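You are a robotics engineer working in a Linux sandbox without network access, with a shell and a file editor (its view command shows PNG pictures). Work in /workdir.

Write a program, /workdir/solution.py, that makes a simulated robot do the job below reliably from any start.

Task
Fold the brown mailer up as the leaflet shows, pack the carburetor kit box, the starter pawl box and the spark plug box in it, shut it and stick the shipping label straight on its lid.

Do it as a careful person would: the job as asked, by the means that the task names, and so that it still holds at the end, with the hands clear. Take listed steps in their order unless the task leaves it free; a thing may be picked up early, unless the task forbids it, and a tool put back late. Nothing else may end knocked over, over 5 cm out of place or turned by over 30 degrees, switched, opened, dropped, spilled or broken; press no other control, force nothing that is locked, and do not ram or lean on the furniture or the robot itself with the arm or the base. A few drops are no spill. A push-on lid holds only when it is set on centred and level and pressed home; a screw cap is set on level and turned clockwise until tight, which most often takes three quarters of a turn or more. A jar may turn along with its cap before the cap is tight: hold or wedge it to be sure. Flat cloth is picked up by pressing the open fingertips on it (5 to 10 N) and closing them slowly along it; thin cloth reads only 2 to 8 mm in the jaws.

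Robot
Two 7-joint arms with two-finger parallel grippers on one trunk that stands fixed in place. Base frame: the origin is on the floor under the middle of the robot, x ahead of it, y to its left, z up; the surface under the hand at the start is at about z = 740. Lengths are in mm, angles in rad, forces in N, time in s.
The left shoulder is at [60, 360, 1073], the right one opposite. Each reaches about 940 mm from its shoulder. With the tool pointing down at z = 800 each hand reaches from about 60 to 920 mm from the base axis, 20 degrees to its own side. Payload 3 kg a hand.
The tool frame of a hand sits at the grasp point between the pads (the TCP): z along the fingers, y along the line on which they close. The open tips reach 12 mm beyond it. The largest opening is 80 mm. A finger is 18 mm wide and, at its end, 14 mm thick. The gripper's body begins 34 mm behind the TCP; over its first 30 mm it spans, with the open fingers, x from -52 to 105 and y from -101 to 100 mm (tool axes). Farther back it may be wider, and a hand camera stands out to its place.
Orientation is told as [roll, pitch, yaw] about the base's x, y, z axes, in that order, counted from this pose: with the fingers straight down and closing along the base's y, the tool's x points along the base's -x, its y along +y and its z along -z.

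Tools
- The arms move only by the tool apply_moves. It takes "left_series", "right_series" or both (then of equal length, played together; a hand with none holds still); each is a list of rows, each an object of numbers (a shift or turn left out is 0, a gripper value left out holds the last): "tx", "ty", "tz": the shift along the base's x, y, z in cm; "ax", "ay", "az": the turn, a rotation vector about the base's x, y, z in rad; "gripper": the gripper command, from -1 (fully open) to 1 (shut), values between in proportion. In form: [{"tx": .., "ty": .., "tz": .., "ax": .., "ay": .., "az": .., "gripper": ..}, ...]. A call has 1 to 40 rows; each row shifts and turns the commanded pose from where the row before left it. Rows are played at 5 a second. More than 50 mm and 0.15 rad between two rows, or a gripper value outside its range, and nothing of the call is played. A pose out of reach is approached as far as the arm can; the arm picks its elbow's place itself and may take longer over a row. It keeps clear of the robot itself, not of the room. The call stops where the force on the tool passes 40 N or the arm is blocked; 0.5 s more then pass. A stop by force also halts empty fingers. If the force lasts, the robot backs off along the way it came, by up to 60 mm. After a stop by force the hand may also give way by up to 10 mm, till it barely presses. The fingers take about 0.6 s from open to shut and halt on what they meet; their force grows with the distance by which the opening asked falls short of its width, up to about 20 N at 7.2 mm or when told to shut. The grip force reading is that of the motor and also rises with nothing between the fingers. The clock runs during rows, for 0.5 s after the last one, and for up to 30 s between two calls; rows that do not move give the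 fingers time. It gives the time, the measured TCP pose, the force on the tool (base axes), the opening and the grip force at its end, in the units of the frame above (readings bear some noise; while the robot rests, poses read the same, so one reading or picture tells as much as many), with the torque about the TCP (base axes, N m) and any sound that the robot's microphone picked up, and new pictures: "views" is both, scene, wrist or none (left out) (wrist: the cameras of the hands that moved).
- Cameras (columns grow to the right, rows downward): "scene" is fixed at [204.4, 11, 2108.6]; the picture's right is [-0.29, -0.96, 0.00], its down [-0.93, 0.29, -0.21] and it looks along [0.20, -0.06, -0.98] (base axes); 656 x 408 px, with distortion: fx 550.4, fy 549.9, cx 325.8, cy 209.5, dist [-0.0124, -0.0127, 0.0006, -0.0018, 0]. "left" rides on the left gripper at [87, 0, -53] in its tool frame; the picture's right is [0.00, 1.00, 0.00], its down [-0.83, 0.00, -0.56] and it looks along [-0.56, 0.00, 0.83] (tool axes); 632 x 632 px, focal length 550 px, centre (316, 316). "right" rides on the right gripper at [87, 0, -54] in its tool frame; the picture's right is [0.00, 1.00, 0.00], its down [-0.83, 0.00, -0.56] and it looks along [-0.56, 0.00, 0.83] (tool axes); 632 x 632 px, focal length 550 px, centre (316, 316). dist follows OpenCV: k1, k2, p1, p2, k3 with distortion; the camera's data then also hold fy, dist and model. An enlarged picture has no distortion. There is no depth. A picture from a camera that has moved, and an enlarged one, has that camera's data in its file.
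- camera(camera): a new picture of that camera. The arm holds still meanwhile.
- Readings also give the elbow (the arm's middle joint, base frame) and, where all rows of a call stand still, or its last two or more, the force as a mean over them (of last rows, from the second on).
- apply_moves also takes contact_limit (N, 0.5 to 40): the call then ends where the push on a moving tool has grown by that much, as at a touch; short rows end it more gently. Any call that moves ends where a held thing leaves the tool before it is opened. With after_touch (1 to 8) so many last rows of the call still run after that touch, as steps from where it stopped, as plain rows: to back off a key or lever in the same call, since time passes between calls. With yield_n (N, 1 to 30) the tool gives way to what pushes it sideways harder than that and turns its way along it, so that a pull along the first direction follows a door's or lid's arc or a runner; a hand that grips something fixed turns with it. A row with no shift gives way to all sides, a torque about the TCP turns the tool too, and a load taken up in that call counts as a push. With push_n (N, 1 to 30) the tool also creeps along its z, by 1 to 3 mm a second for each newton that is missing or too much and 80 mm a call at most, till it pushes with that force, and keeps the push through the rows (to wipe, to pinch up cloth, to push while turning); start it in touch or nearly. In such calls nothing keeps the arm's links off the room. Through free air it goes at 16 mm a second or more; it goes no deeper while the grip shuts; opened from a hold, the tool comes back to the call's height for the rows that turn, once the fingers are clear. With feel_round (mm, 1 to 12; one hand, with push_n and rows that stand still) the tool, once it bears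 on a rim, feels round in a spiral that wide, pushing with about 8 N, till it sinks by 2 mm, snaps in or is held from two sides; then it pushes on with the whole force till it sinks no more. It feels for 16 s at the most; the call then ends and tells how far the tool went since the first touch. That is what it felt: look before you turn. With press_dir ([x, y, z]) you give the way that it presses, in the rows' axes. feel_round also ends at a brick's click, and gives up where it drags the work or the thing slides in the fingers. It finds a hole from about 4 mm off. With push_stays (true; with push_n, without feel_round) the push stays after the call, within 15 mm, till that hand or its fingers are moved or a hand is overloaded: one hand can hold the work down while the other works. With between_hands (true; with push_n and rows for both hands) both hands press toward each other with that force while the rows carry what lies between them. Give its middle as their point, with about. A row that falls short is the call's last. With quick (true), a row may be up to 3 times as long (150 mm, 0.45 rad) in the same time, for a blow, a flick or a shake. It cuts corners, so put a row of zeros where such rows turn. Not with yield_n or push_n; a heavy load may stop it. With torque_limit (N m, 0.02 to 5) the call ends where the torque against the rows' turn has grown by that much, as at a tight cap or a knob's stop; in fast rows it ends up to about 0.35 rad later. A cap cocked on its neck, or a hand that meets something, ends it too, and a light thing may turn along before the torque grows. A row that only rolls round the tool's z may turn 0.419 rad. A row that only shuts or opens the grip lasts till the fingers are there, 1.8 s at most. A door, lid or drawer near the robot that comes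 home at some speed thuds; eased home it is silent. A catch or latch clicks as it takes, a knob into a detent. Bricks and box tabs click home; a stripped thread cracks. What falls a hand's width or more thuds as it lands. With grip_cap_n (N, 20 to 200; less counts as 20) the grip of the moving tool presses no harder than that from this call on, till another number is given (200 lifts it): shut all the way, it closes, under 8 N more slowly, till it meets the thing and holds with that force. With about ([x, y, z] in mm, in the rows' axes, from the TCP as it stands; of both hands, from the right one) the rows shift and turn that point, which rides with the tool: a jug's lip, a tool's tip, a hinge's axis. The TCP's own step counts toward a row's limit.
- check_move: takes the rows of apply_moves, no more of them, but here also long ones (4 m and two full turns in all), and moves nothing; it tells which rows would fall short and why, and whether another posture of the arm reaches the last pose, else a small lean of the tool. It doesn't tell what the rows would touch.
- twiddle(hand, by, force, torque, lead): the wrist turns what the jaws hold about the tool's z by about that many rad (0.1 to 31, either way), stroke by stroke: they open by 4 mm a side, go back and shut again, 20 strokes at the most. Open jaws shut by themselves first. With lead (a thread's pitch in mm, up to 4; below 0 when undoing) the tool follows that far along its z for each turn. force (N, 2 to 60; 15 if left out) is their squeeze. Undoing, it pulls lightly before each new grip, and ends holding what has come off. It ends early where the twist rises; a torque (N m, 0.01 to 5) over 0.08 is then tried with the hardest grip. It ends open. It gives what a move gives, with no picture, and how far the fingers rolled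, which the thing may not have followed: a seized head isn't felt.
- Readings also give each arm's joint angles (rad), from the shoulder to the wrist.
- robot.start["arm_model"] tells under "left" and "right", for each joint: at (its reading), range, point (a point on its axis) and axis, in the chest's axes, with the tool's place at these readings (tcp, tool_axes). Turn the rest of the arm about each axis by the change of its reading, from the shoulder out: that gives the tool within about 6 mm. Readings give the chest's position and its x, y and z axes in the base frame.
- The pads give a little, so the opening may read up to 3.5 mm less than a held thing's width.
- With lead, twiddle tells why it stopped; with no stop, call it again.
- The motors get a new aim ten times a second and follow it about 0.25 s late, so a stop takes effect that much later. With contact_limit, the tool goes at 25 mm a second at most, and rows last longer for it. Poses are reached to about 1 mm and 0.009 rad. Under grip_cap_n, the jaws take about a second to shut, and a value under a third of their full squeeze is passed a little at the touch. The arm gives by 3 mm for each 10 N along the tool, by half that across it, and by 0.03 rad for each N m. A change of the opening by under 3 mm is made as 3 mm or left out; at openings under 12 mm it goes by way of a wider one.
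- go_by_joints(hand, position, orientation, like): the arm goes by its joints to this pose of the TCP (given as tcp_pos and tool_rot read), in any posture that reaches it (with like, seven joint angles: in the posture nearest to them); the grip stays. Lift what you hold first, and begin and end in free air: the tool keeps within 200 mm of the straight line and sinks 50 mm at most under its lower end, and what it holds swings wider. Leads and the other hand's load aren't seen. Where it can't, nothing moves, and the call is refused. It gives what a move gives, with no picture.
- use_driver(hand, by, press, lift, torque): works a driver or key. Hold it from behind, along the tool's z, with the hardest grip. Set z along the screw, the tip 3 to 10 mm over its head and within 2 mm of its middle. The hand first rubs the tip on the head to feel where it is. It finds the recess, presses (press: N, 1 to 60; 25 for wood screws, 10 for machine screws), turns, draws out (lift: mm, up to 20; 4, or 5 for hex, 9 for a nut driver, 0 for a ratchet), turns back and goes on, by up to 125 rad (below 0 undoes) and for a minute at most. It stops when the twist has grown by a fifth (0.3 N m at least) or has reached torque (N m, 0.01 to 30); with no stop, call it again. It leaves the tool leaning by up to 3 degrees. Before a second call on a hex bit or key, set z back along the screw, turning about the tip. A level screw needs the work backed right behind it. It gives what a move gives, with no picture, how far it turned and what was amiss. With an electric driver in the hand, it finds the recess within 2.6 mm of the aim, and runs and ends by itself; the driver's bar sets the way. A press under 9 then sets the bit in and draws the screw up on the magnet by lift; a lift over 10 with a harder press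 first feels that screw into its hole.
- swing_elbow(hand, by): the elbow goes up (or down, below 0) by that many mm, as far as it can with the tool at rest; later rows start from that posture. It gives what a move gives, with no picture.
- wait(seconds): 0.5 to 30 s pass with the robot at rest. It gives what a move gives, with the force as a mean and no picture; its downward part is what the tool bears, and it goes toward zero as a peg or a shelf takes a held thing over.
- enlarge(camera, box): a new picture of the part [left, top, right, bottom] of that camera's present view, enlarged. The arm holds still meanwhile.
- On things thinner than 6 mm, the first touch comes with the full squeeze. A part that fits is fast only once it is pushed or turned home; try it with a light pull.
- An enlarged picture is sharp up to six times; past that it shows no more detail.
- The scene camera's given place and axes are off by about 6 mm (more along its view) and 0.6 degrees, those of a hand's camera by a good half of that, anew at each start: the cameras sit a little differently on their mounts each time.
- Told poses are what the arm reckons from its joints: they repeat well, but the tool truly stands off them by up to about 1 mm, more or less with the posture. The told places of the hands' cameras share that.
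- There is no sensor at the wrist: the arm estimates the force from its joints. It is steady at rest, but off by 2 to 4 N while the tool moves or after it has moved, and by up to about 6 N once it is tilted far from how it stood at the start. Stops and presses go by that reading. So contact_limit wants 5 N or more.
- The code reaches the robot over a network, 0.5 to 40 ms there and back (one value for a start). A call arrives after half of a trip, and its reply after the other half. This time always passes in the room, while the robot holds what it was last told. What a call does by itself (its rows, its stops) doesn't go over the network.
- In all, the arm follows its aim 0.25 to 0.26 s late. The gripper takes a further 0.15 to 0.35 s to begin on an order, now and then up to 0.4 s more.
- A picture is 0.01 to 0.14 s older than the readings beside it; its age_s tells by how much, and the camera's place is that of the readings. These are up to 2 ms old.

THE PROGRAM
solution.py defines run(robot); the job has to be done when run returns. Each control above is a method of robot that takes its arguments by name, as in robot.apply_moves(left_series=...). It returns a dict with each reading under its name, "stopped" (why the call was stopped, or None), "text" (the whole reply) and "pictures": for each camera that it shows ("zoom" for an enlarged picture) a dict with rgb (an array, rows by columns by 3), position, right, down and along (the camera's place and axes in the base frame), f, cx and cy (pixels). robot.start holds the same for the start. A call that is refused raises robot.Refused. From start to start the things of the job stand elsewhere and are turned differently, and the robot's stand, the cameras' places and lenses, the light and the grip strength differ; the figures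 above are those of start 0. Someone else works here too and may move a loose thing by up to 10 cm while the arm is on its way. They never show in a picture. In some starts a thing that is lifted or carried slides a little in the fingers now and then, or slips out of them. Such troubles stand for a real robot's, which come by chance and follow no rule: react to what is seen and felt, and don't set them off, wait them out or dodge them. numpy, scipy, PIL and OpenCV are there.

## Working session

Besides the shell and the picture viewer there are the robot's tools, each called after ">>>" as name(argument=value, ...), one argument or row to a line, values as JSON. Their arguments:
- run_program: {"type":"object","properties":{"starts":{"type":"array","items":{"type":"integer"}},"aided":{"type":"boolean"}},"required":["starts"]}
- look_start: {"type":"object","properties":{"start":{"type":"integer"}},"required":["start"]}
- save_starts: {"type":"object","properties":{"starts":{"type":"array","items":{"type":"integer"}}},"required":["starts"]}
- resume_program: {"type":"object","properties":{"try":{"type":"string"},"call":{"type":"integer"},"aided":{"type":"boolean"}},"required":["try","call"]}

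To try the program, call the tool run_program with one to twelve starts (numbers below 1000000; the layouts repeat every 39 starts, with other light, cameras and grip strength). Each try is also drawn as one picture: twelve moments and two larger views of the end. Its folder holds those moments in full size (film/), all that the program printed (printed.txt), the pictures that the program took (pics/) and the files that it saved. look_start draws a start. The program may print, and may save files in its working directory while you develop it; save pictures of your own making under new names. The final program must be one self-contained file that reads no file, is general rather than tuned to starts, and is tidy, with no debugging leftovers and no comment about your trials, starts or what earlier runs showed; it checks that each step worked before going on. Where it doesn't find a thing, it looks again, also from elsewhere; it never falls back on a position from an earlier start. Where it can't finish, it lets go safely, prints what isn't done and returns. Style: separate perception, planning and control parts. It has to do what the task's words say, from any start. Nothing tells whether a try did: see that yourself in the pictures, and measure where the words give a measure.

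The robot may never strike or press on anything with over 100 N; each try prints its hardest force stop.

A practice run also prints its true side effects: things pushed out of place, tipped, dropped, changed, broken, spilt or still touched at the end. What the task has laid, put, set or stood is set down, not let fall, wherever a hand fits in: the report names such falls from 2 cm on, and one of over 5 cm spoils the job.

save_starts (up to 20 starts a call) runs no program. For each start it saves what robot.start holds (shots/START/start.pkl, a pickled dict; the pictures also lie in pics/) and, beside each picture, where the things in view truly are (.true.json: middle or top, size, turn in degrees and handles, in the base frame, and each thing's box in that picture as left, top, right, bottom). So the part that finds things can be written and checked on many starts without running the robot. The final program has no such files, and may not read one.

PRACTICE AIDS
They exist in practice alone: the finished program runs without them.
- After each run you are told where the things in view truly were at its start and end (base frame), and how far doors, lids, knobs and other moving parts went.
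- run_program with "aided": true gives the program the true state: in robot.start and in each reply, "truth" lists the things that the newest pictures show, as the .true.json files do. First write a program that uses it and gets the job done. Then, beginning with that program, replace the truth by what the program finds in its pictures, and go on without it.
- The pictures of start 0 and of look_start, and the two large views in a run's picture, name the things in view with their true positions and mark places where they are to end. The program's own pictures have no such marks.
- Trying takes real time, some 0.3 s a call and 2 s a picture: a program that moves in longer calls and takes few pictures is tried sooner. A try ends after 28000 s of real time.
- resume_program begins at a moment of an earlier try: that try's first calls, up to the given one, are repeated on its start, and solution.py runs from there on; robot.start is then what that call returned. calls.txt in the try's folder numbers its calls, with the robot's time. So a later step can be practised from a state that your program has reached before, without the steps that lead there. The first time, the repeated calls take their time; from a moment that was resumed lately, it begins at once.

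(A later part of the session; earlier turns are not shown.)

View /workdir/v/a.png

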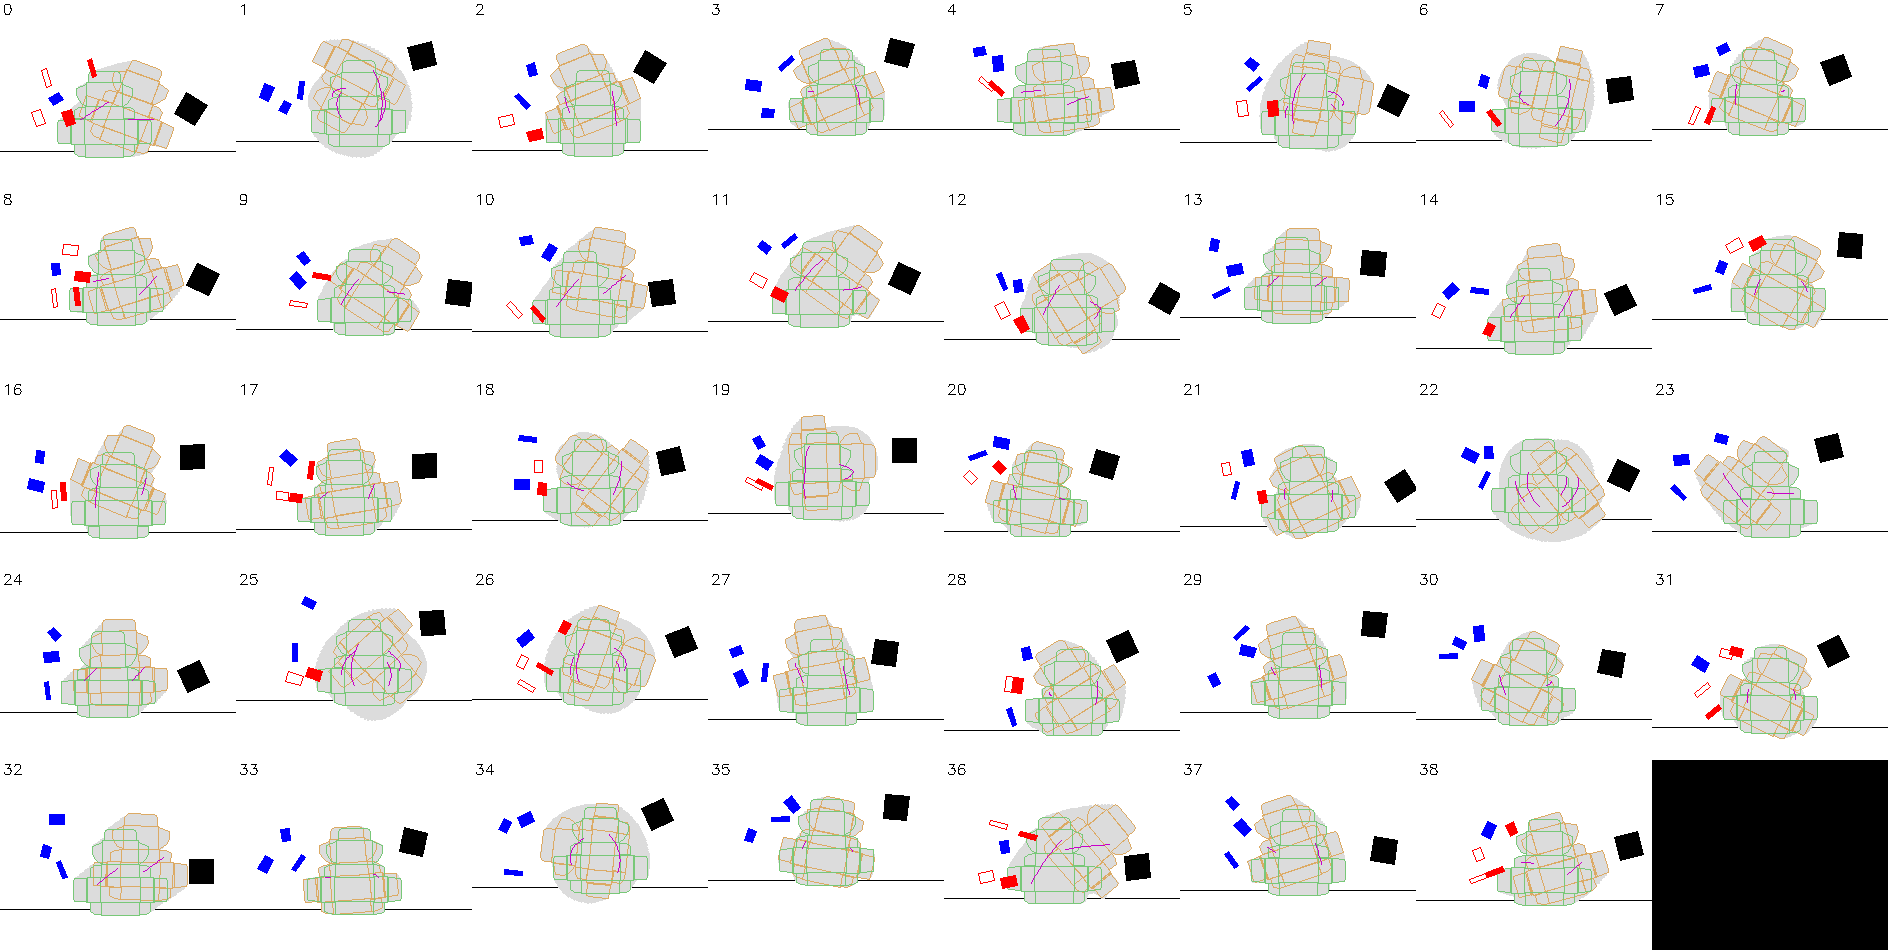

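```bash
cd /workdir; ls; wc -l src/*.py dev/*.py; cat mk.sh; cat src/10_geometry.py
```

```text
__pycache__
dev
mk.sh
pics
runs
shots
solution.py
src
start0
tools
v
   349 src/10_geometry.py
   251 src/20_perception.py
    74 src/25_things.py
    46 src/28_eyes.py
   380 src/30_planning.py
   149 src/40_control.py
    27 src/50_job.py
    37 src/90_dev.py
    20 dev/back.py
    52 dev/close.py
    72 dev/com.py
    88 dev/dry.py
    10 dev/e1.py
    37 dev/e2.py
    49 dev/e3.py
    39 dev/ears.py
    24 dev/f1.py
    17 dev/front.py
    88 dev/geo.py
     8 dev/job.py
    22 dev/label.py
   185 dev/lib.py
    84 dev/lib_old.py
    46 dev/side.py
  2154 total
#!/bin/bash
cd /workdir; cat src/[1-5]*.py ${@:-src/90_dev.py} > solution.py; python3 -m py_compile solution.py && echo ok
"""Fold a roll-end mailer, pack three boxes in it, shut it and stick a label on its lid.

The file has five parts: geometry, perception, planning, control and the job itself.
Lengths are in mm, forces in N and angles in degrees (joint angles in rad).
"""
import functools
import itertools
from typing import NamedTuple

import cv2
import numpy as np
from scipy.optimize import least_squares
from scipy.spatial.transform import Rotation


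class Failed(Exception):
    """A step did not come out as it should."""


# ======================================================================================
# Geometry
# ======================================================================================

X, Y, Z = np.eye(3)
TABLE = 740.0                            # height of the table top
HANDS = ("left", "right")
SIDE = {"right": 1, "left": -1}
OTHER = {"left": "right", "right": "left"}
TIP = 12.2                               # the fingertips lie this far beyond the TCP
FINGER = 13.3                            # thickness of a fingertip along the closing line
FINGERS_DOWN = np.diag([-1.0, 1.0, -1.0])


def vec(*values):
    return np.array(values, float)


def sin(angle):
    return np.sin(np.radians(angle))


def cos(angle):
    return np.cos(np.radians(angle))


def bearing(x, y):
    return np.degrees(np.arctan2(y, x))


def wrap(angle, middle=0.0, period=360.0):
    """The equivalent of an angle that lies nearest to `middle`."""
    return (angle - middle + period / 2) % period - period / 2 + middle


def unit(vector):
    return np.asarray(vector, float) / np.linalg.norm(vector)


def rotation(axis, angle):
    x, y, z = unit(axis)
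    cross = np.array([[0, -z, y], [z, 0, -x], [-y, x, 0]])
    return np.eye(3) + sin(angle) * cross + (1 - cos(angle)) * cross @ cross


def tilt_matrix(lean):
    """The turn that tips an upright thing by |lean| degrees toward the direction of `lean`."""
    return Rotation.from_rotvec(np.radians(vec(-lean[1], lean[0], 0))).as_matrix()


def rectangle(left, right, near, far):
    return np.array([(left, near), (right, near), (right, far), (left, far)], float)


class Pose(NamedTuple):
    """A hand: its TCP, its turn about the vertical, its lean and its opening."""

    p: np.ndarray
    yaw: float
    lean: np.ndarray
    width: float

    @classmethod
    def from_axes(cls, hand, p, axes, width):
        up = -axes[:, 2]
        level = np.hypot(*up[:2])
        lean = up[:2] / max(level, 1e-9) * bearing(up[2], level)
        upright = tilt_matrix(lean).T @ axes @ FINGERS_DOWN
        return cls(np.array(p, float), wrap(bearing(*upright[:2, 0]), 90 * SIDE[hand]), lean, width)

    @property
    def axes(self):
        return tilt_matrix(self.lean) @ rotation(Z, self.yaw) @ FINGERS_DOWN

    def __add__(self, shift):
        return self._replace(p=self.p + shift)

    def grip(self, width):
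        return self._replace(width=width)

    def drawn_back(self, distance):
        return self + -distance * self.axes[:, 2]

    def toward(self, goal, share):
        return Pose(self.p + (goal.p - self.p) * share, self.yaw + (goal.yaw - self.yaw) * share,
                    self.lean + (goal.lean - self.lean) * share, goal.width)


class Frame:
    """Level axes of a thing: u to its right, v to its back, z up.

    The frame `of` the left hand mirrors u, so that one plan serves both hands.
    """

    def __init__(self, origin, yaw, side=1, height=TABLE):
        self.origin = vec(origin[0], origin[1], height)
        self.yaw, self.side = yaw, side
        self.axes = rotation(Z, yaw) * vec(side, 1, 1)

    def of(self, hand):
        return Frame(self.origin, self.yaw, SIDE[hand], self.origin[2])

    def point(self, u, v, z=0.0):
        return self.origin + self.way(u, v, z)

    def way(self, u, v, z=0.0):
        return self.axes @ vec(u, v, z)

    def local(self, points):
        return (points - self.origin) @ self.axes

    def outline(self, corners):
        return np.asarray(corners, float) @ self.axes[:2, :2].T + self.origin[:2]

    def pose(self, u, v, z, turn=0, lean=(0, 0), width=0, at=(0, 0, TIP)):
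        """The pose that has the tool's point `at` at (u, v, z).

        The camera is before the fingers (-v) at turn 0, outside them at 90 and behind them at 180.
        """
        pose = Pose(self.point(u, v, z), self.yaw + 90 + self.side * turn, self.way(*lean)[:2], width)
        return pose + -pose.axes @ (vec(*at) * vec(1, self.side, 1))

    def aimed(self, place, along, closing, width, at=(0, 0, TIP)):
        """The pose that has `at` at `place`, with given ways of the fingers and the closing line."""
        z = unit(self.way(*along))
        y = self.way(*closing) * self.side
        y = unit(y - z * (y @ z))
        axes = np.c_[np.cross(y, z), y, z]
        p = self.point(*place) - axes @ (vec(*at) * vec(1, self.side, 1))
        return Pose.from_axes("right" if self.side > 0 else "left", p, axes, width)


class Panel(NamedTuple):
    """A stiff part of the flat blank, hinged to its parent."""

    parent: str
    pivot: tuple
    axis: tuple
    outline: np.ndarray


CARD = 2.8                               # thickness of the board
WALL_CREASE = 61.7                       # the front and back creases, from the middle
SIDE_CREASE = 99.0
EAR_CREASE = 95.3
WING_CREASE = 87.5
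WALL = 64.8                              # height of the walls, crease to crease
LID = 119.0
FLAP = 58.5
RIM = 67.0                               # height of the folded box


def blank_panels():
    flap = [(82.3, 245.5), (82.3, 284), (76.4, 298), (62.3, 304)]
    panels = {
        "base": Panel("", (0, 0), (1, 0), rectangle(-99, 99, -61.7, 61.7)),
        "front wall": Panel("base", (0, -61.7), (-1, 0), rectangle(-95.3, 95.3, -126.3, -61.7)),
        "back wall": Panel("base", (0, 61.7), (1, 0), rectangle(-95.3, 95.3, 61.7, 126.5)),
        "lid": Panel("back wall", (0, 126.5), (1, 0), rectangle(-87.5, 87.5, 126.5, 245.5)),
        "tuck flap": Panel("lid", (0, 245.5), (1, 0), np.r_[flap, np.array(flap[::-1]) * (-1, 1)]),
    }
    ear = np.array([(95.3, 64.5), (152, 64.5), (152, 108), (128, 122), (95.3, 124)])
    wing = [(87.5, 129.5), (101, 133), (115, 142), (127, 155), (142.3, 180), (142.3, 219), (87.5, 239)]
    inner = [(170.5, -58.5), (232.3, -55.7), (235, -44), (235, 44), (232.3, 55.7), (170.5, 58.5)]
    for hand, side in SIDE.items():
        for name, parent, crease, outline in (
                ("front ear", "front wall", 95.3, ear * (1, -1)),
                ("back ear", "back wall", 95.3, ear),
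                ("outer wall", "base", 99, rectangle(99, 164, -62.8, 62.8)),
                ("wall top", f"{hand} outer wall", 164, rectangle(164, 170.5, -60, 60)),
                ("inner wall", f"{hand} wall top", 170.5, inner),
                ("lid wing", "lid", 87.5, wing)):
            panels[f"{hand} {name}"] = Panel(parent, (side * crease, 0), (0, -side),
                                             np.array(outline) * (side, 1))
    return panels


PANELS = blank_panels()
CREASES = tuple(PANELS)[1:]


class Mailer(NamedTuple):
    """Where the mailer is and how far each crease is folded."""

    x: float
    y: float
    yaw: float
    folds: dict

    @classmethod
    def flat(cls, x, y, yaw):
        return cls(x, y, yaw, dict.fromkeys(CREASES, 0.0))

    @property
    def frame(self):
        return Frame((self.x, self.y), self.yaw)

    def folded(self, folds):
        return self._replace(folds={**self.folds, **folds})

    def placements(self):
        """For each panel, the turn and shift that take it from the flat blank to the base frame."""
        placed = {"base": (rotation(Z, self.yaw), vec(self.x, self.y, TABLE + CARD / 2))}
        for name in CREASES:
            panel = PANELS[name]
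            turn, shift = placed[panel.parent]
            folded = turn @ rotation((*panel.axis, 0), self.folds[name])
            placed[name] = (folded, shift + (turn - folded)[:, :2] @ panel.pivot)
        return placed

    def polygons(self):
        return {name: PANELS[name].outline @ turn[:, :2].T + shift
                for name, (turn, shift) in self.placements().items()}


BOX_SIZES = {"carburetor kit box": (75, 50, 17),
             "starter pawl box": (60, 42, 17),
             "spark plug box": (88, 24, 22)}


class Box(NamedTuple):
    """A small box: its middle, the way of its length, its size as it lies, and what it lies on."""

    x: float
    y: float
    yaw: float
    size: tuple
    floor: float = TABLE

    @property
    def outline(self):
        length, width = self.size[0] / 2, self.size[1] / 2
        return Frame((self.x, self.y), self.yaw).outline(rectangle(-length, length, -width, width))

    @property
    def corners(self):
        return np.array([(*corner, self.floor + z) for corner in self.outline for z in (0, self.size[2])])


LABEL = rectangle(-38, 38, -50, 50)      # in the label's own frame
FEEDER = rectangle(-60, 60, -28, 92)
FEEDER_TOP = 815.0


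class Kinematics:
    """One arm's joints, from the model that the robot gives."""

    def __init__(self, model, hand, chest):
        self.side = SIDE[hand]
        self.zero = np.array(model["at"])
        self.low, self.high = np.array(model["range"]).T
        self.points = np.array(model["point"]) + chest
        self.joint_axes = [unit(axis) for axis in model["axis"]]
        self.tcp = np.array(model["tcp"]) + chest
        self.tool_axes = Rotation.from_matrix(np.array(model["tool_axes"]).T).as_matrix()

    def forward(self, joints):
        """The TCP, the tool's axes, and a point and the axis of each joint."""
        turn, shift, points, axes = np.eye(3), np.zeros(3), [], []
        for point, axis, angle in zip(self.points, self.joint_axes, np.degrees(joints - self.zero)):
            points.append(turn @ point + shift)
            axes.append(turn @ axis)
            turn = turn @ rotation(axis, angle)
            shift = points[-1] - turn @ point
        return turn @ self.tcp + shift, turn @ self.tool_axes, np.array(points), np.array(axes)

    def swivel(self, joints):
        """How far the elbow is swung outward from straight up."""
        points = self.forward(joints)[2]
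        line, elbow = unit(points[4] - points[0]), points[3] - points[0]
        up = unit(Z - line * line[2])
        return bearing(elbow @ up, elbow @ np.cross(line, up) * self.side)

    def room(self, joints):
        """The least distance of a joint from its limits, the elbow's bend aside."""
        return np.delete(np.minimum(joints - self.low, self.high - joints), 3).min()

    def _linearised(self, joints, pose):
        tcp, tool, points, axes = self.forward(joints)
        error = np.r_[(pose.p - tcp) / 300, Rotation.from_matrix(pose.axes @ tool.T).as_rotvec()]
        return np.r_[np.cross(axes, tcp - points).T / 300, axes.T], error

    def reach(self, joints, pose, rounds=4):
        """The joint angles near the given ones that put the tool at the pose."""
        for _ in range(rounds):
            jacobian, error = self._linearised(joints, pose)
            change = jacobian.T @ np.linalg.solve(jacobian @ jacobian.T + 1e-3 * np.eye(6), error)
            joints = joints + change / max(1, abs(change).max() / 0.4)
        return joints

    def posture(self, pose, swivel):
        """Joint angles for a pose, with the elbow as near to `swivel` as the joints' ranges allow."""
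        azimuth = np.arctan2(360 + pose.p[1] * self.side, pose.p[0] - 60)
        guess = vec(azimuth - 1, 0.75, 0.9, 2.4, -1.2, 0.65, azimuth + 0.8 - np.radians(pose.yaw * self.side))
        joints = self.reach(guess, pose, 14)
        for _ in range(24):
            free = np.linalg.svd(self._linearised(joints, pose)[0])[2][-1]
            now = self.swivel(joints)
            step = np.clip((swivel - now) / (self.swivel(joints + free * 0.01) - now) * 0.01, -0.08, 0.08)
            if self.room(joints + step * free) < 0.25:
                if self.room(joints) >= 0.25:
                    break
                step = 0.04 * np.sign(self.room(joints + free * 0.01) - self.room(joints))
            joints = self.reach(joints + step * free, pose, 1)
            if abs(step) < 0.005:
                break
        return self.reach(joints, pose, 2)

    def route(self, joints, poses, goal):
        """Few (pose, joint angles) stops between which joint motion stays close to the poses."""
        postures = [joints]
        for left, pose in zip(range(len(poses) - 1, 0, -1), poses[1:]):
            postures.append(self.reach(postures[-1] + (goal - postures[-1]) / left, pose, 3))
        stops = [0]
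        for end in range(2, len(poses)):
            start = stops[-1]
            line = np.array([pose.p for pose in poses[start:end + 1]])
            passed = [self.forward(postures[start] + (postures[end] - postures[start]) * share)[0]
                      for share in (0.25, 0.5, 0.75)]
            if max(np.linalg.norm(line - point, axis=1).min() for point in passed) > 14:
                stops.append(end - 1)
        return [(poses[stop], postures[stop]) for stop in stops[1:] + [len(poses) - 1]]


def slack(hand, pose):
    """How much farther the arm could stretch at this pose."""
    along = pose.axes[:, 2]
    flange = pose.p - 207 * along - vec(60, -360 * SIDE[hand], 1073)
    axial = flange @ along
    return 719 - np.hypot(axial, np.linalg.norm(flange - axial * along) - 88)
```

```bash
cd /workdir; cat src/20_perception.py src/25_things.py src/28_eyes.py
```

```text
# ======================================================================================
# Perception
# ======================================================================================

CARD_WARMTH = 0.44                       # log(red / blue) of the card, over that of the grey table


def robot_spheres(arms):
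    """Spheres (x, y, z, radius) that cover both arms."""
    spheres = []
    for hand in HANDS:
        pose = arms.pose(hand)
        tool = [(0, side * (pose.width / 2 + out), z, radius) for side in (-1, 1)
                for out, z, radius in ((7, 6, 14), (7, -8, 15), (12, -24, 19))]
        tool += [(0, y, z, 29) for y in range(-88, 89, 22) for z in (-52, -85)]
        tool += [(x, 0, -70, 28) for x in (-36, 45, 90)] + [(0, 0, z, 54) for z in range(-135, -270, -40)]
        spheres += [(*pose.p + pose.axes @ sphere[:3], sphere[3]) for sphere in tool]
        joints = arms.kinematics[hand].forward(arms.joints(hand))[2]
        links = [joints[0] - 330 * Z, joints[0], joints[3], joints[4], pose.drawn_back(215).p]
        for start, end in zip(links, links[1:]):
            spheres += [(*point, 95) for point in np.linspace(start, end, 7)]
    return np.array(spheres)


class View:
    """A picture with its camera. `mount` holds the axes in which the camera's error is constant."""

    def __init__(self, camera, picture, mount, spheres):
        self.camera, self.mount = camera, mount
        self.told = (np.array(picture["position"]),
                     np.array([picture["right"], picture["down"], picture["along"]]))
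        self.position, self.axes = self.told
        self.focal = vec(picture["f"], picture.get("fy", picture["f"]))
        self.centre = vec(picture["cx"], picture["cy"]) - 0.5
        self.distortion = picture.get("dist")
        self.tone = np.log(cv2.GaussianBlur(picture["rgb"].astype(np.float32), (0, 0), 0.7) + 4)
        self.clear = np.ones(self.tone.shape[:2], np.float32)
        depths = self.depth(spheres[:, :3])
        for pixel, depth, radius in zip(self.project(spheres[:, :3]), depths, spheres[:, 3]):
            if depth > 1.2 * radius and abs(pixel).max() < 4000:
                size = radius * self.focal[0] / np.sqrt(depth ** 2 - radius ** 2)
                cv2.circle(self.clear, tuple(map(int, pixel)), int(size), 0, -1)

    def correct(self, error):
        """Shift the camera by error[:3] and turn it by error[3:]."""
        turn = Rotation.from_rotvec(self.mount @ np.radians(error[3:])).as_matrix()
        self.position, self.axes = self.told[0] + self.mount @ error[:3], self.told[1] @ turn.T

    def depth(self, points):
        return (points - self.position) @ self.axes[2]

    def project(self, points):
        local = (points - self.position) @ self.axes.T
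        plane = local[..., :2] / np.maximum(local[..., 2:], 1)
        if self.distortion is not None:
            k1, k2, p1, p2, k3 = self.distortion
            square = np.minimum((plane ** 2).sum(-1, keepdims=True), 2)
            plane = (plane * (1 + square * (k1 + square * (k2 + square * k3)))
                     + 2 * plane * (plane @ (p2, p1))[..., None] + square * (p2, p1))
        return self.centre + self.focal * plane

    def ground(self, pixels, height):
        """Where the rays through the pixels meet a level plane."""
        rays = np.insert((pixels - self.centre) / self.focal, 2, 1, -1) @ self.axes
        return self.position + rays * (height - self.position[2]) / np.minimum(rays[..., 2:], -1e-3)

    @staticmethod
    def sample(image, pixels):
        return cv2.remap(image, pixels.astype(np.float32), None, cv2.INTER_LINEAR)

    def from_above(self, image, xs, ys, height=TABLE):
        """The image as a map of a level plane; rows go along x and columns along y."""
        return self.sample(image, self.project(np.stack(np.broadcast_arrays(xs[:, None], ys, height), -1)))

    def card(self):
        """1 where the picture has the card's colour; 0 for grey things and for stronger colours."""
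        warmth = (self.tone[..., 0] - self.tone[..., 2]) / CARD_WARMTH
        return np.clip(np.minimum(warmth, 2 * (2.4 - warmth)), 0, 1)


def table_tone(view):
    """The log colour of the table in this view: the least warm of the large bright areas."""
    xs, ys = np.arange(330, 800, 5.0), np.arange(-540, 540, 5.0)
    tones = view.from_above(view.tone, xs, ys)[view.from_above(view.clear, xs, ys) > 0.9]
    tones = tones[tones[:, 1] > 4.4]
    if len(tones) < 100:
        return vec(5.15, 5.1, 5.03)
    warmth = tones[:, 0] - tones[:, 2]
    return np.median(tones[abs(warmth - np.percentile(warmth, 10)) < 0.15], 0)


def best_match(evidence, template, xs, ys, yaws):
    """The (x, y, yaw, score) at which weighted polygons lie best on a map of evidence."""
    cell = xs[1] - xs[0]
    half = int(max(np.linalg.norm(outline, axis=1).max() for outline, _ in template) / cell) + 1
    padded = cv2.copyMakeBorder(evidence, half, half, half, half, cv2.BORDER_CONSTANT, value=0)
    matches = []
    for yaw in yaws:
        kernel = np.zeros((2 * half + 1, 2 * half + 1), np.float32)
        for outline, weight in template:
            corners = Frame((0, 0), yaw).outline(outline)[:, ::-1] / cell + half
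            cv2.fillConvexPoly(kernel, np.round(corners * 16).astype(np.int32), weight, shift=4)
        _, score, _, (column, row) = cv2.minMaxLoc(cv2.matchTemplate(padded, kernel, cv2.TM_CCORR))
        matches.append((xs[row], ys[column], yaw, score / abs(kernel).sum()))
    return max(matches, key=lambda match: match[3])


def merged_map(views, images, xs, ys, height=TABLE):
    """The mean from above of one image per view, over the views in which each spot is in sight."""
    total = sum(view.from_above(image * view.clear, xs, ys, height) for view, image in zip(views, images))
    return total / np.maximum(sum(view.from_above(view.clear, xs, ys, height) for view in views), 1)


def find_blank(views):
    """The flat blank, wherever it lies, to within a few mm; None if it is not in sight."""
    xs, ys = np.arange(100, 1000, 5.0), np.arange(-560, 560, 5.0)
    evidence = merged_map(views, [2 * view.card - 1 for view in views], xs, ys)
    centre = vec(0, 60)
    template = [((panel.outline - centre) * 1.1, -0.5) for panel in PANELS.values()]
    template += [(panel.outline - centre, 1) for panel in PANELS.values()]
    yaw = best_match(evidence, template, xs, ys, range(-180, 180, 8))[2]
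    x, y, yaw, score = best_match(evidence, template, xs, ys, range(yaw - 6, yaw + 7, 2))
    return Mailer.flat(*Frame((x, y), yaw).point(*-centre)[:2], yaw) if score > 0.35 else None


def find_table_edge(views):
    """The x of the table's front edge: the farthest straight step that the cameras agree on."""
    xs, ys = np.arange(205, 520, 2.0), np.arange(-560, 560, 4.0)
    lengths = {}
    for view in views:
        usable = view.from_above(view.clear * (view.card < 0.5), xs, ys) > 0.9
        tone = view.from_above(view.tone, xs, ys)
        steps = np.clip(tone[3:] - tone[:-3], -0.08, 0.08) * (usable[3:] & usable[:-3])[..., None]
        strength = np.maximum(np.linalg.norm(cv2.blur(steps, (15, 1)), axis=2) - 0.03, 0).sum(1)
        lengths.setdefault(view.camera, []).append(cv2.dilate(strength[:, None], np.ones((3, 1)))[:, 0])
    support = np.sum([np.sqrt(np.max(found, 0)) for found in lengths.values()], 0)
    last = np.flatnonzero(support > 0.7 * support.max())[-1]
    first = max(last - 6, 0)
    return float(xs[first + np.argmax(support[first:last + 1])] + 4)


def outline_samples():
    """Points along the outline of every panel: the panel's index, the point, and the edge's way."""
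    samples = []
    for index, panel in enumerate(PANELS.values()):
        for start, end in zip(panel.outline, np.roll(panel.outline, -1, 0)):
            count = int(np.linalg.norm(end - start) / 8)
            samples += [(index, start + (end - start) * (k + 0.5) / count, unit(end - start))
                        for k in range(count)]
    return [np.array(column) for column in zip(*samples)]


EDGE_PANEL, EDGE_POINT, EDGE_WAY = outline_samples()


def edge_points(mailer):
    """The outline samples in the base frame, with their edges' ways and their panels' normals."""
    turns, shifts = (np.array(part)[EDGE_PANEL] for part in zip(*mailer.placements().values()))
    return (np.einsum("nij,nj->ni", turns[..., :2], EDGE_POINT) + shifts,
            np.einsum("nij,nj->ni", turns[..., :2], EDGE_WAY), turns[..., 2])


def draw_mailer(view, mailer, shrink=1):
    mask = np.zeros(view.clear[::shrink, ::shrink].shape, np.float32)
    for polygon in mailer.polygons().values():
        if view.depth(polygon).min() > 10:
            cv2.fillConvexPoly(mask, np.round(view.project(polygon) * 16 / shrink).astype(np.int32), 1, shift=4)
    return mask


class Matches(NamedTuple):
    """Outline samples, and where a view shows their edges."""

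    index: np.ndarray
    face: np.ndarray
    pixel: np.ndarray
    across: np.ndarray
    expected: int


def match_outline(view, mailer, reach):
    """Look for the mailer's silhouette within `reach` mm of where it is expected."""
    points, ways, normals = edge_points(mailer)
    pixels = view.project(points)
    scale = view.focal[0] / np.maximum(view.depth(points), 1)[:, None]
    along = view.project(points + ways) - pixels
    across = along[:, ::-1] * (1, -1) / (np.linalg.norm(along, axis=1, keepdims=True) + 1e-9) * scale
    sides = view.sample(draw_mailer(view, mailer), pixels[:, None] + across[:, None] * [[-4], [4]])
    outward = sides[:, 0] - sides[:, 1]
    across *= np.sign(outward)[:, None]
    face = np.sign(((view.project(points + normals) - pixels) * across).sum(1)) * CARD / 2
    pixels = view.project(points + normals * face[:, None])

    offsets = np.arange(-reach - 2, reach + 2.1, 0.5)
    lines = pixels[:, None] + across[:, None] * offsets[:, None]
    in_sight = (abs(outward) > 0.9) & (view.sample(view.clear, lines).min(1) > 0.9) & (scale[:, 0] < 12)
    profile = np.mean([view.sample(view.card, lines + along[:, None] * shift) for shift in (-2, 0, 2)], 0)
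    drop = cv2.filter2D(profile, -1, vec(1, 1, 1, 1, 0, -1, -1, -1, -1)[None] / 4)
    best = 4 + np.argmax((drop * (1 - 0.4 * (offsets / reach) ** 2))[:, 4:-4], 1)
    before, peak, after = (drop[np.arange(len(best)), best + step] for step in (-1, 0, 1))
    offset = offsets[best] + np.clip(0.25 * (after - before) / np.maximum(2 * peak - before - after, 1e-3), -0.5, 0.5)
    index = np.flatnonzero(in_sight & (peak > 0.35))
    return Matches(index, face[index], (pixels + across * offset[:, None])[index],
                   (across / scale ** 2)[index], int(in_sight.sum()))


CAMERA_SPREAD = {"scene": vec(6, 6, 9, 0.6, 0.6, 0.6),
                 "left": vec(3.5, 3.5, 3.5, 0.4, 0.4, 0.4),
                 "right": vec(3.5, 3.5, 3.5, 0.4, 0.4, 0.4)}


def fit_outline(views, mailer, spread, camera_errors=None, reaches=(9, 5, 3)):
    """Move the mailer, and the creases named in `spread`, till its outline lies on the pictures.

    With `camera_errors` given, the errors of those cameras are fitted too, in place.
    Returns the mailer and the share of the expected outline that was found.
    """
    creases, cameras = list(spread), list(camera_errors or ())
    sigma = np.concatenate([(8, 8, 4), list(spread.values()), *(CAMERA_SPREAD[name] for name in cameras)])
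    prior = np.concatenate([mailer[:3], [mailer.folds[name] for name in creases], np.zeros(6 * len(cameras))])

    def unpack(values):
        for name, error in zip(cameras, values[3 + len(creases):].reshape(-1, 6)):
            camera_errors[name] = error
        for view in views:
            if view.camera in cameras:
                view.correct(camera_errors[view.camera])
        return Mailer(*values[:3], mailer.folds).folded(dict(zip(creases, values[3:])))

    def misses(values):
        points, _, normals = edge_points(unpack(values))
        return np.concatenate([
            ((view.project(points[m.index] + normals[m.index] * m.face[:, None]) - m.pixel) * m.across).sum(1)
            for view, m in zip(views, matches)])

    values = prior.copy()
    for reach in reaches:
        matches = [match_outline(view, unpack(values), reach) for view in views]
        miss = misses(values)
        jacobian = np.array([(misses(values + step) - miss) / 0.01 for step in np.diag(sigma * 0.01)]).T
        change = np.zeros(len(values))
        for tolerance in (reach, reach / 2, reach / 4, reach / 4):
            weight = 0.3 / (1 + ((miss + jacobian @ change) / tolerance) ** 2) ** 2
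            change = np.linalg.solve((jacobian.T * weight) @ jacobian + np.eye(len(values)),
                                     (prior - values) / sigma - (jacobian.T * weight) @ miss)
        values = values + change * sigma
    found = np.sum(abs(misses(values)) < 2)
    return unpack(values), found / max(sum(m.expected for m in matches), 30)


def box_pixels(view, name):
    """Where the picture has the colour of the named box."""
    red, green, blue = np.moveaxis(view.tone, -1, 0)
    match = {"carburetor kit box": (red - green < -0.2) & (green - blue < -0.28) & (blue > -1.5),
             "starter pawl box": (red - green > 0.4) & (red - 2 * green + blue > 0.3) & (red > -1.5),
             "spark plug box": (green - blue > 0.55) & (2 * green - red - blue > 0.42) & (red > -1.2)}[name]
    return cv2.morphologyEx(match.astype(np.uint8), cv2.MORPH_CLOSE, np.ones((3, 3)))


def fit_box(view, contour, name, floor):
    """The box whose outline best fits a contour, on whichever face it lies, and the misfit in mm."""
    compass = np.array([(cos(angle), sin(angle)) for angle in range(0, 360, 12)]).T
    extents = (contour @ compass).max(0) + 0.5
    (x, y), sides, yaw = cv2.minAreaRect(view.ground(contour, floor + 12)[:, :2].astype(np.float32))
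    scale = view.focal[0] / view.depth(vec(x, y, floor))
    length, width, height = BOX_SIZES[name]
    fits = []
    for size, unlikely in (((length, width, height), 0), ((length, height, width), 0.7),
                           ((width, height, length), 0.7)):
        fit = least_squares(
            lambda place: ((view.project(Box(*place, size, floor).corners) @ compass).max(0) - extents) / scale,
            (x, y, yaw + 90 * (sides[1] > sides[0])), loss="soft_l1", max_nfev=12)
        fits.append((Box(*fit.x, size, floor), abs(fit.fun).mean() + unlikely))
    return min(fits, key=lambda fit: fit[1])


def find_box(views, name, edge, floor=TABLE, tolerance=1.5):
    """The named box from the view that shows it best; None if no view shows it well."""
    sightings = []
    for view in views:
        for contour in cv2.findContours(box_pixels(view, name), cv2.RETR_EXTERNAL, cv2.CHAIN_APPROX_SIMPLE)[0]:
            contour = cv2.convexHull(contour)[:, 0].astype(float)
            on_table = view.ground(contour, floor + 12)[:, :2].astype(np.float32)
            x, y = on_table.mean(0)
            if 700 < cv2.contourArea(on_table) < 9000 and edge < x < edge + 620 and abs(y) < 600:
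                box, misfit = fit_box(view, contour, name, floor)
                pixel = view.depth(box.corners[0]) / view.focal[0]
                hidden = view.sample(view.clear, view.project(box.corners)[None]).min() < 0.9
                if misfit < tolerance + pixel and not (hidden and box.size != BOX_SIZES[name]):
                    sightings.append((misfit + pixel / 2 + 2 * hidden, box))
    return min(sightings, key=lambda sighting: sighting[0])[1] if sightings else None


def label_rim(inset):
    """A template that is 1 just inside the label's edge and -1 just outside."""
    return [(LABEL + np.sign(LABEL) * grow, weight) for grow, weight in ((inset, -1), (0, 1), (-inset, 0))]


def refine_label(views, images, guess, reach, turn):
    """The label near a guess, in images where it is lighter than what is around it; or None."""
    frame, score = guess, 0
    for cell, span, yaws in ((2.0, reach, np.arange(-turn, turn + 1, 3)), (0.7, 4, np.arange(-2.5, 2.6, 0.5))):
        xs, ys = (np.arange(middle - span - 72, middle + span + 72, cell) for middle in frame.origin[:2])
        evidence = merged_map(views, images, xs, ys, guess.origin[2])
        x, y, yaw, score = best_match(evidence, label_rim(2 * cell + 1.5), xs, ys, frame.yaw + yaws)
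        frame = Frame((x, y), yaw, height=guess.origin[2])
    return frame if score > 0.2 else None


def lightness(view):
    return np.clip(view.tone[..., 1] / 0.4, -1.5, 1.5)


def find_label(views):
    """The label on its dark feeder; its frame's v points from the free end to the feeder."""
    xs, ys = np.arange(280, 1000, 4.0), np.arange(-680, 100, 4.0)
    images = [lightness(view) for view in views]
    evidence = merged_map(views, images, xs, ys, FEEDER_TOP)
    x, y, yaw, score = best_match(evidence, [(FEEDER, -1), (LABEL, 1)], xs, ys, range(-180, 180, 8))
    if score < 0.55:
        return None
    return refine_label(views, images, Frame((x, y), yaw, height=FEEDER_TOP), 15, 15)


class Eyes:
    """Takes pictures, and knows each camera's colour cast and mounting error."""

    def __init__(self, arms):
        self.arms = arms
        self.errors = {camera: np.zeros(6) for camera in CAMERA_SPREAD}
        self.tones = {}
        self.overview = None

    def _view(self, camera, picture):
        mount = np.eye(3) if camera == "scene" else self.arms.pose(camera).axes
        view = View(camera, picture, mount, robot_spheres(self.arms))
        if camera not in self.tones:
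            self.tones[camera] = table_tone(view).astype(np.float32)
        view.tone -= self.tones[camera]
        view.correct(self.errors[camera])
        return view

    def take(self, camera):
        view = self._view(camera, self.arms.call("camera", camera=camera)["pictures"][camera])
        if camera == "scene":
            self.overview = view
        return view

    def close_up(self, points, margin=50):
        """The part of the scene camera's view around some points, enlarged."""
        pixels = self.overview.project(np.concatenate([points + margin * way for way in (X, -X, Y, -Y)]))
        size = np.array(self.overview.clear.shape[::-1])
        low = np.clip(pixels.min(0), 0, size - 40)
        box = [int(edge) for edge in (*low, *np.clip(pixels.max(0), low + 40, size))]
        return self._view("scene", self.arms.call("enlarge", camera="scene", box=box)["pictures"]["zoom"])

    def around(self, mailer):
        return [self.close_up(np.concatenate(list(mailer.polygons().values()))),
                self.take("left"), self.take("right")]

    def calibrate(self, views, blank):
        """Fit the cameras' errors to views of the flat blank; returns the blank, or None."""
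        errors = dict(self.errors)
        blank, found = fit_outline(views, blank, {}, errors, (25, 12, 6, 3, 3))
        if found < 0.7:
            return None
        self.errors = errors
        return blank
```

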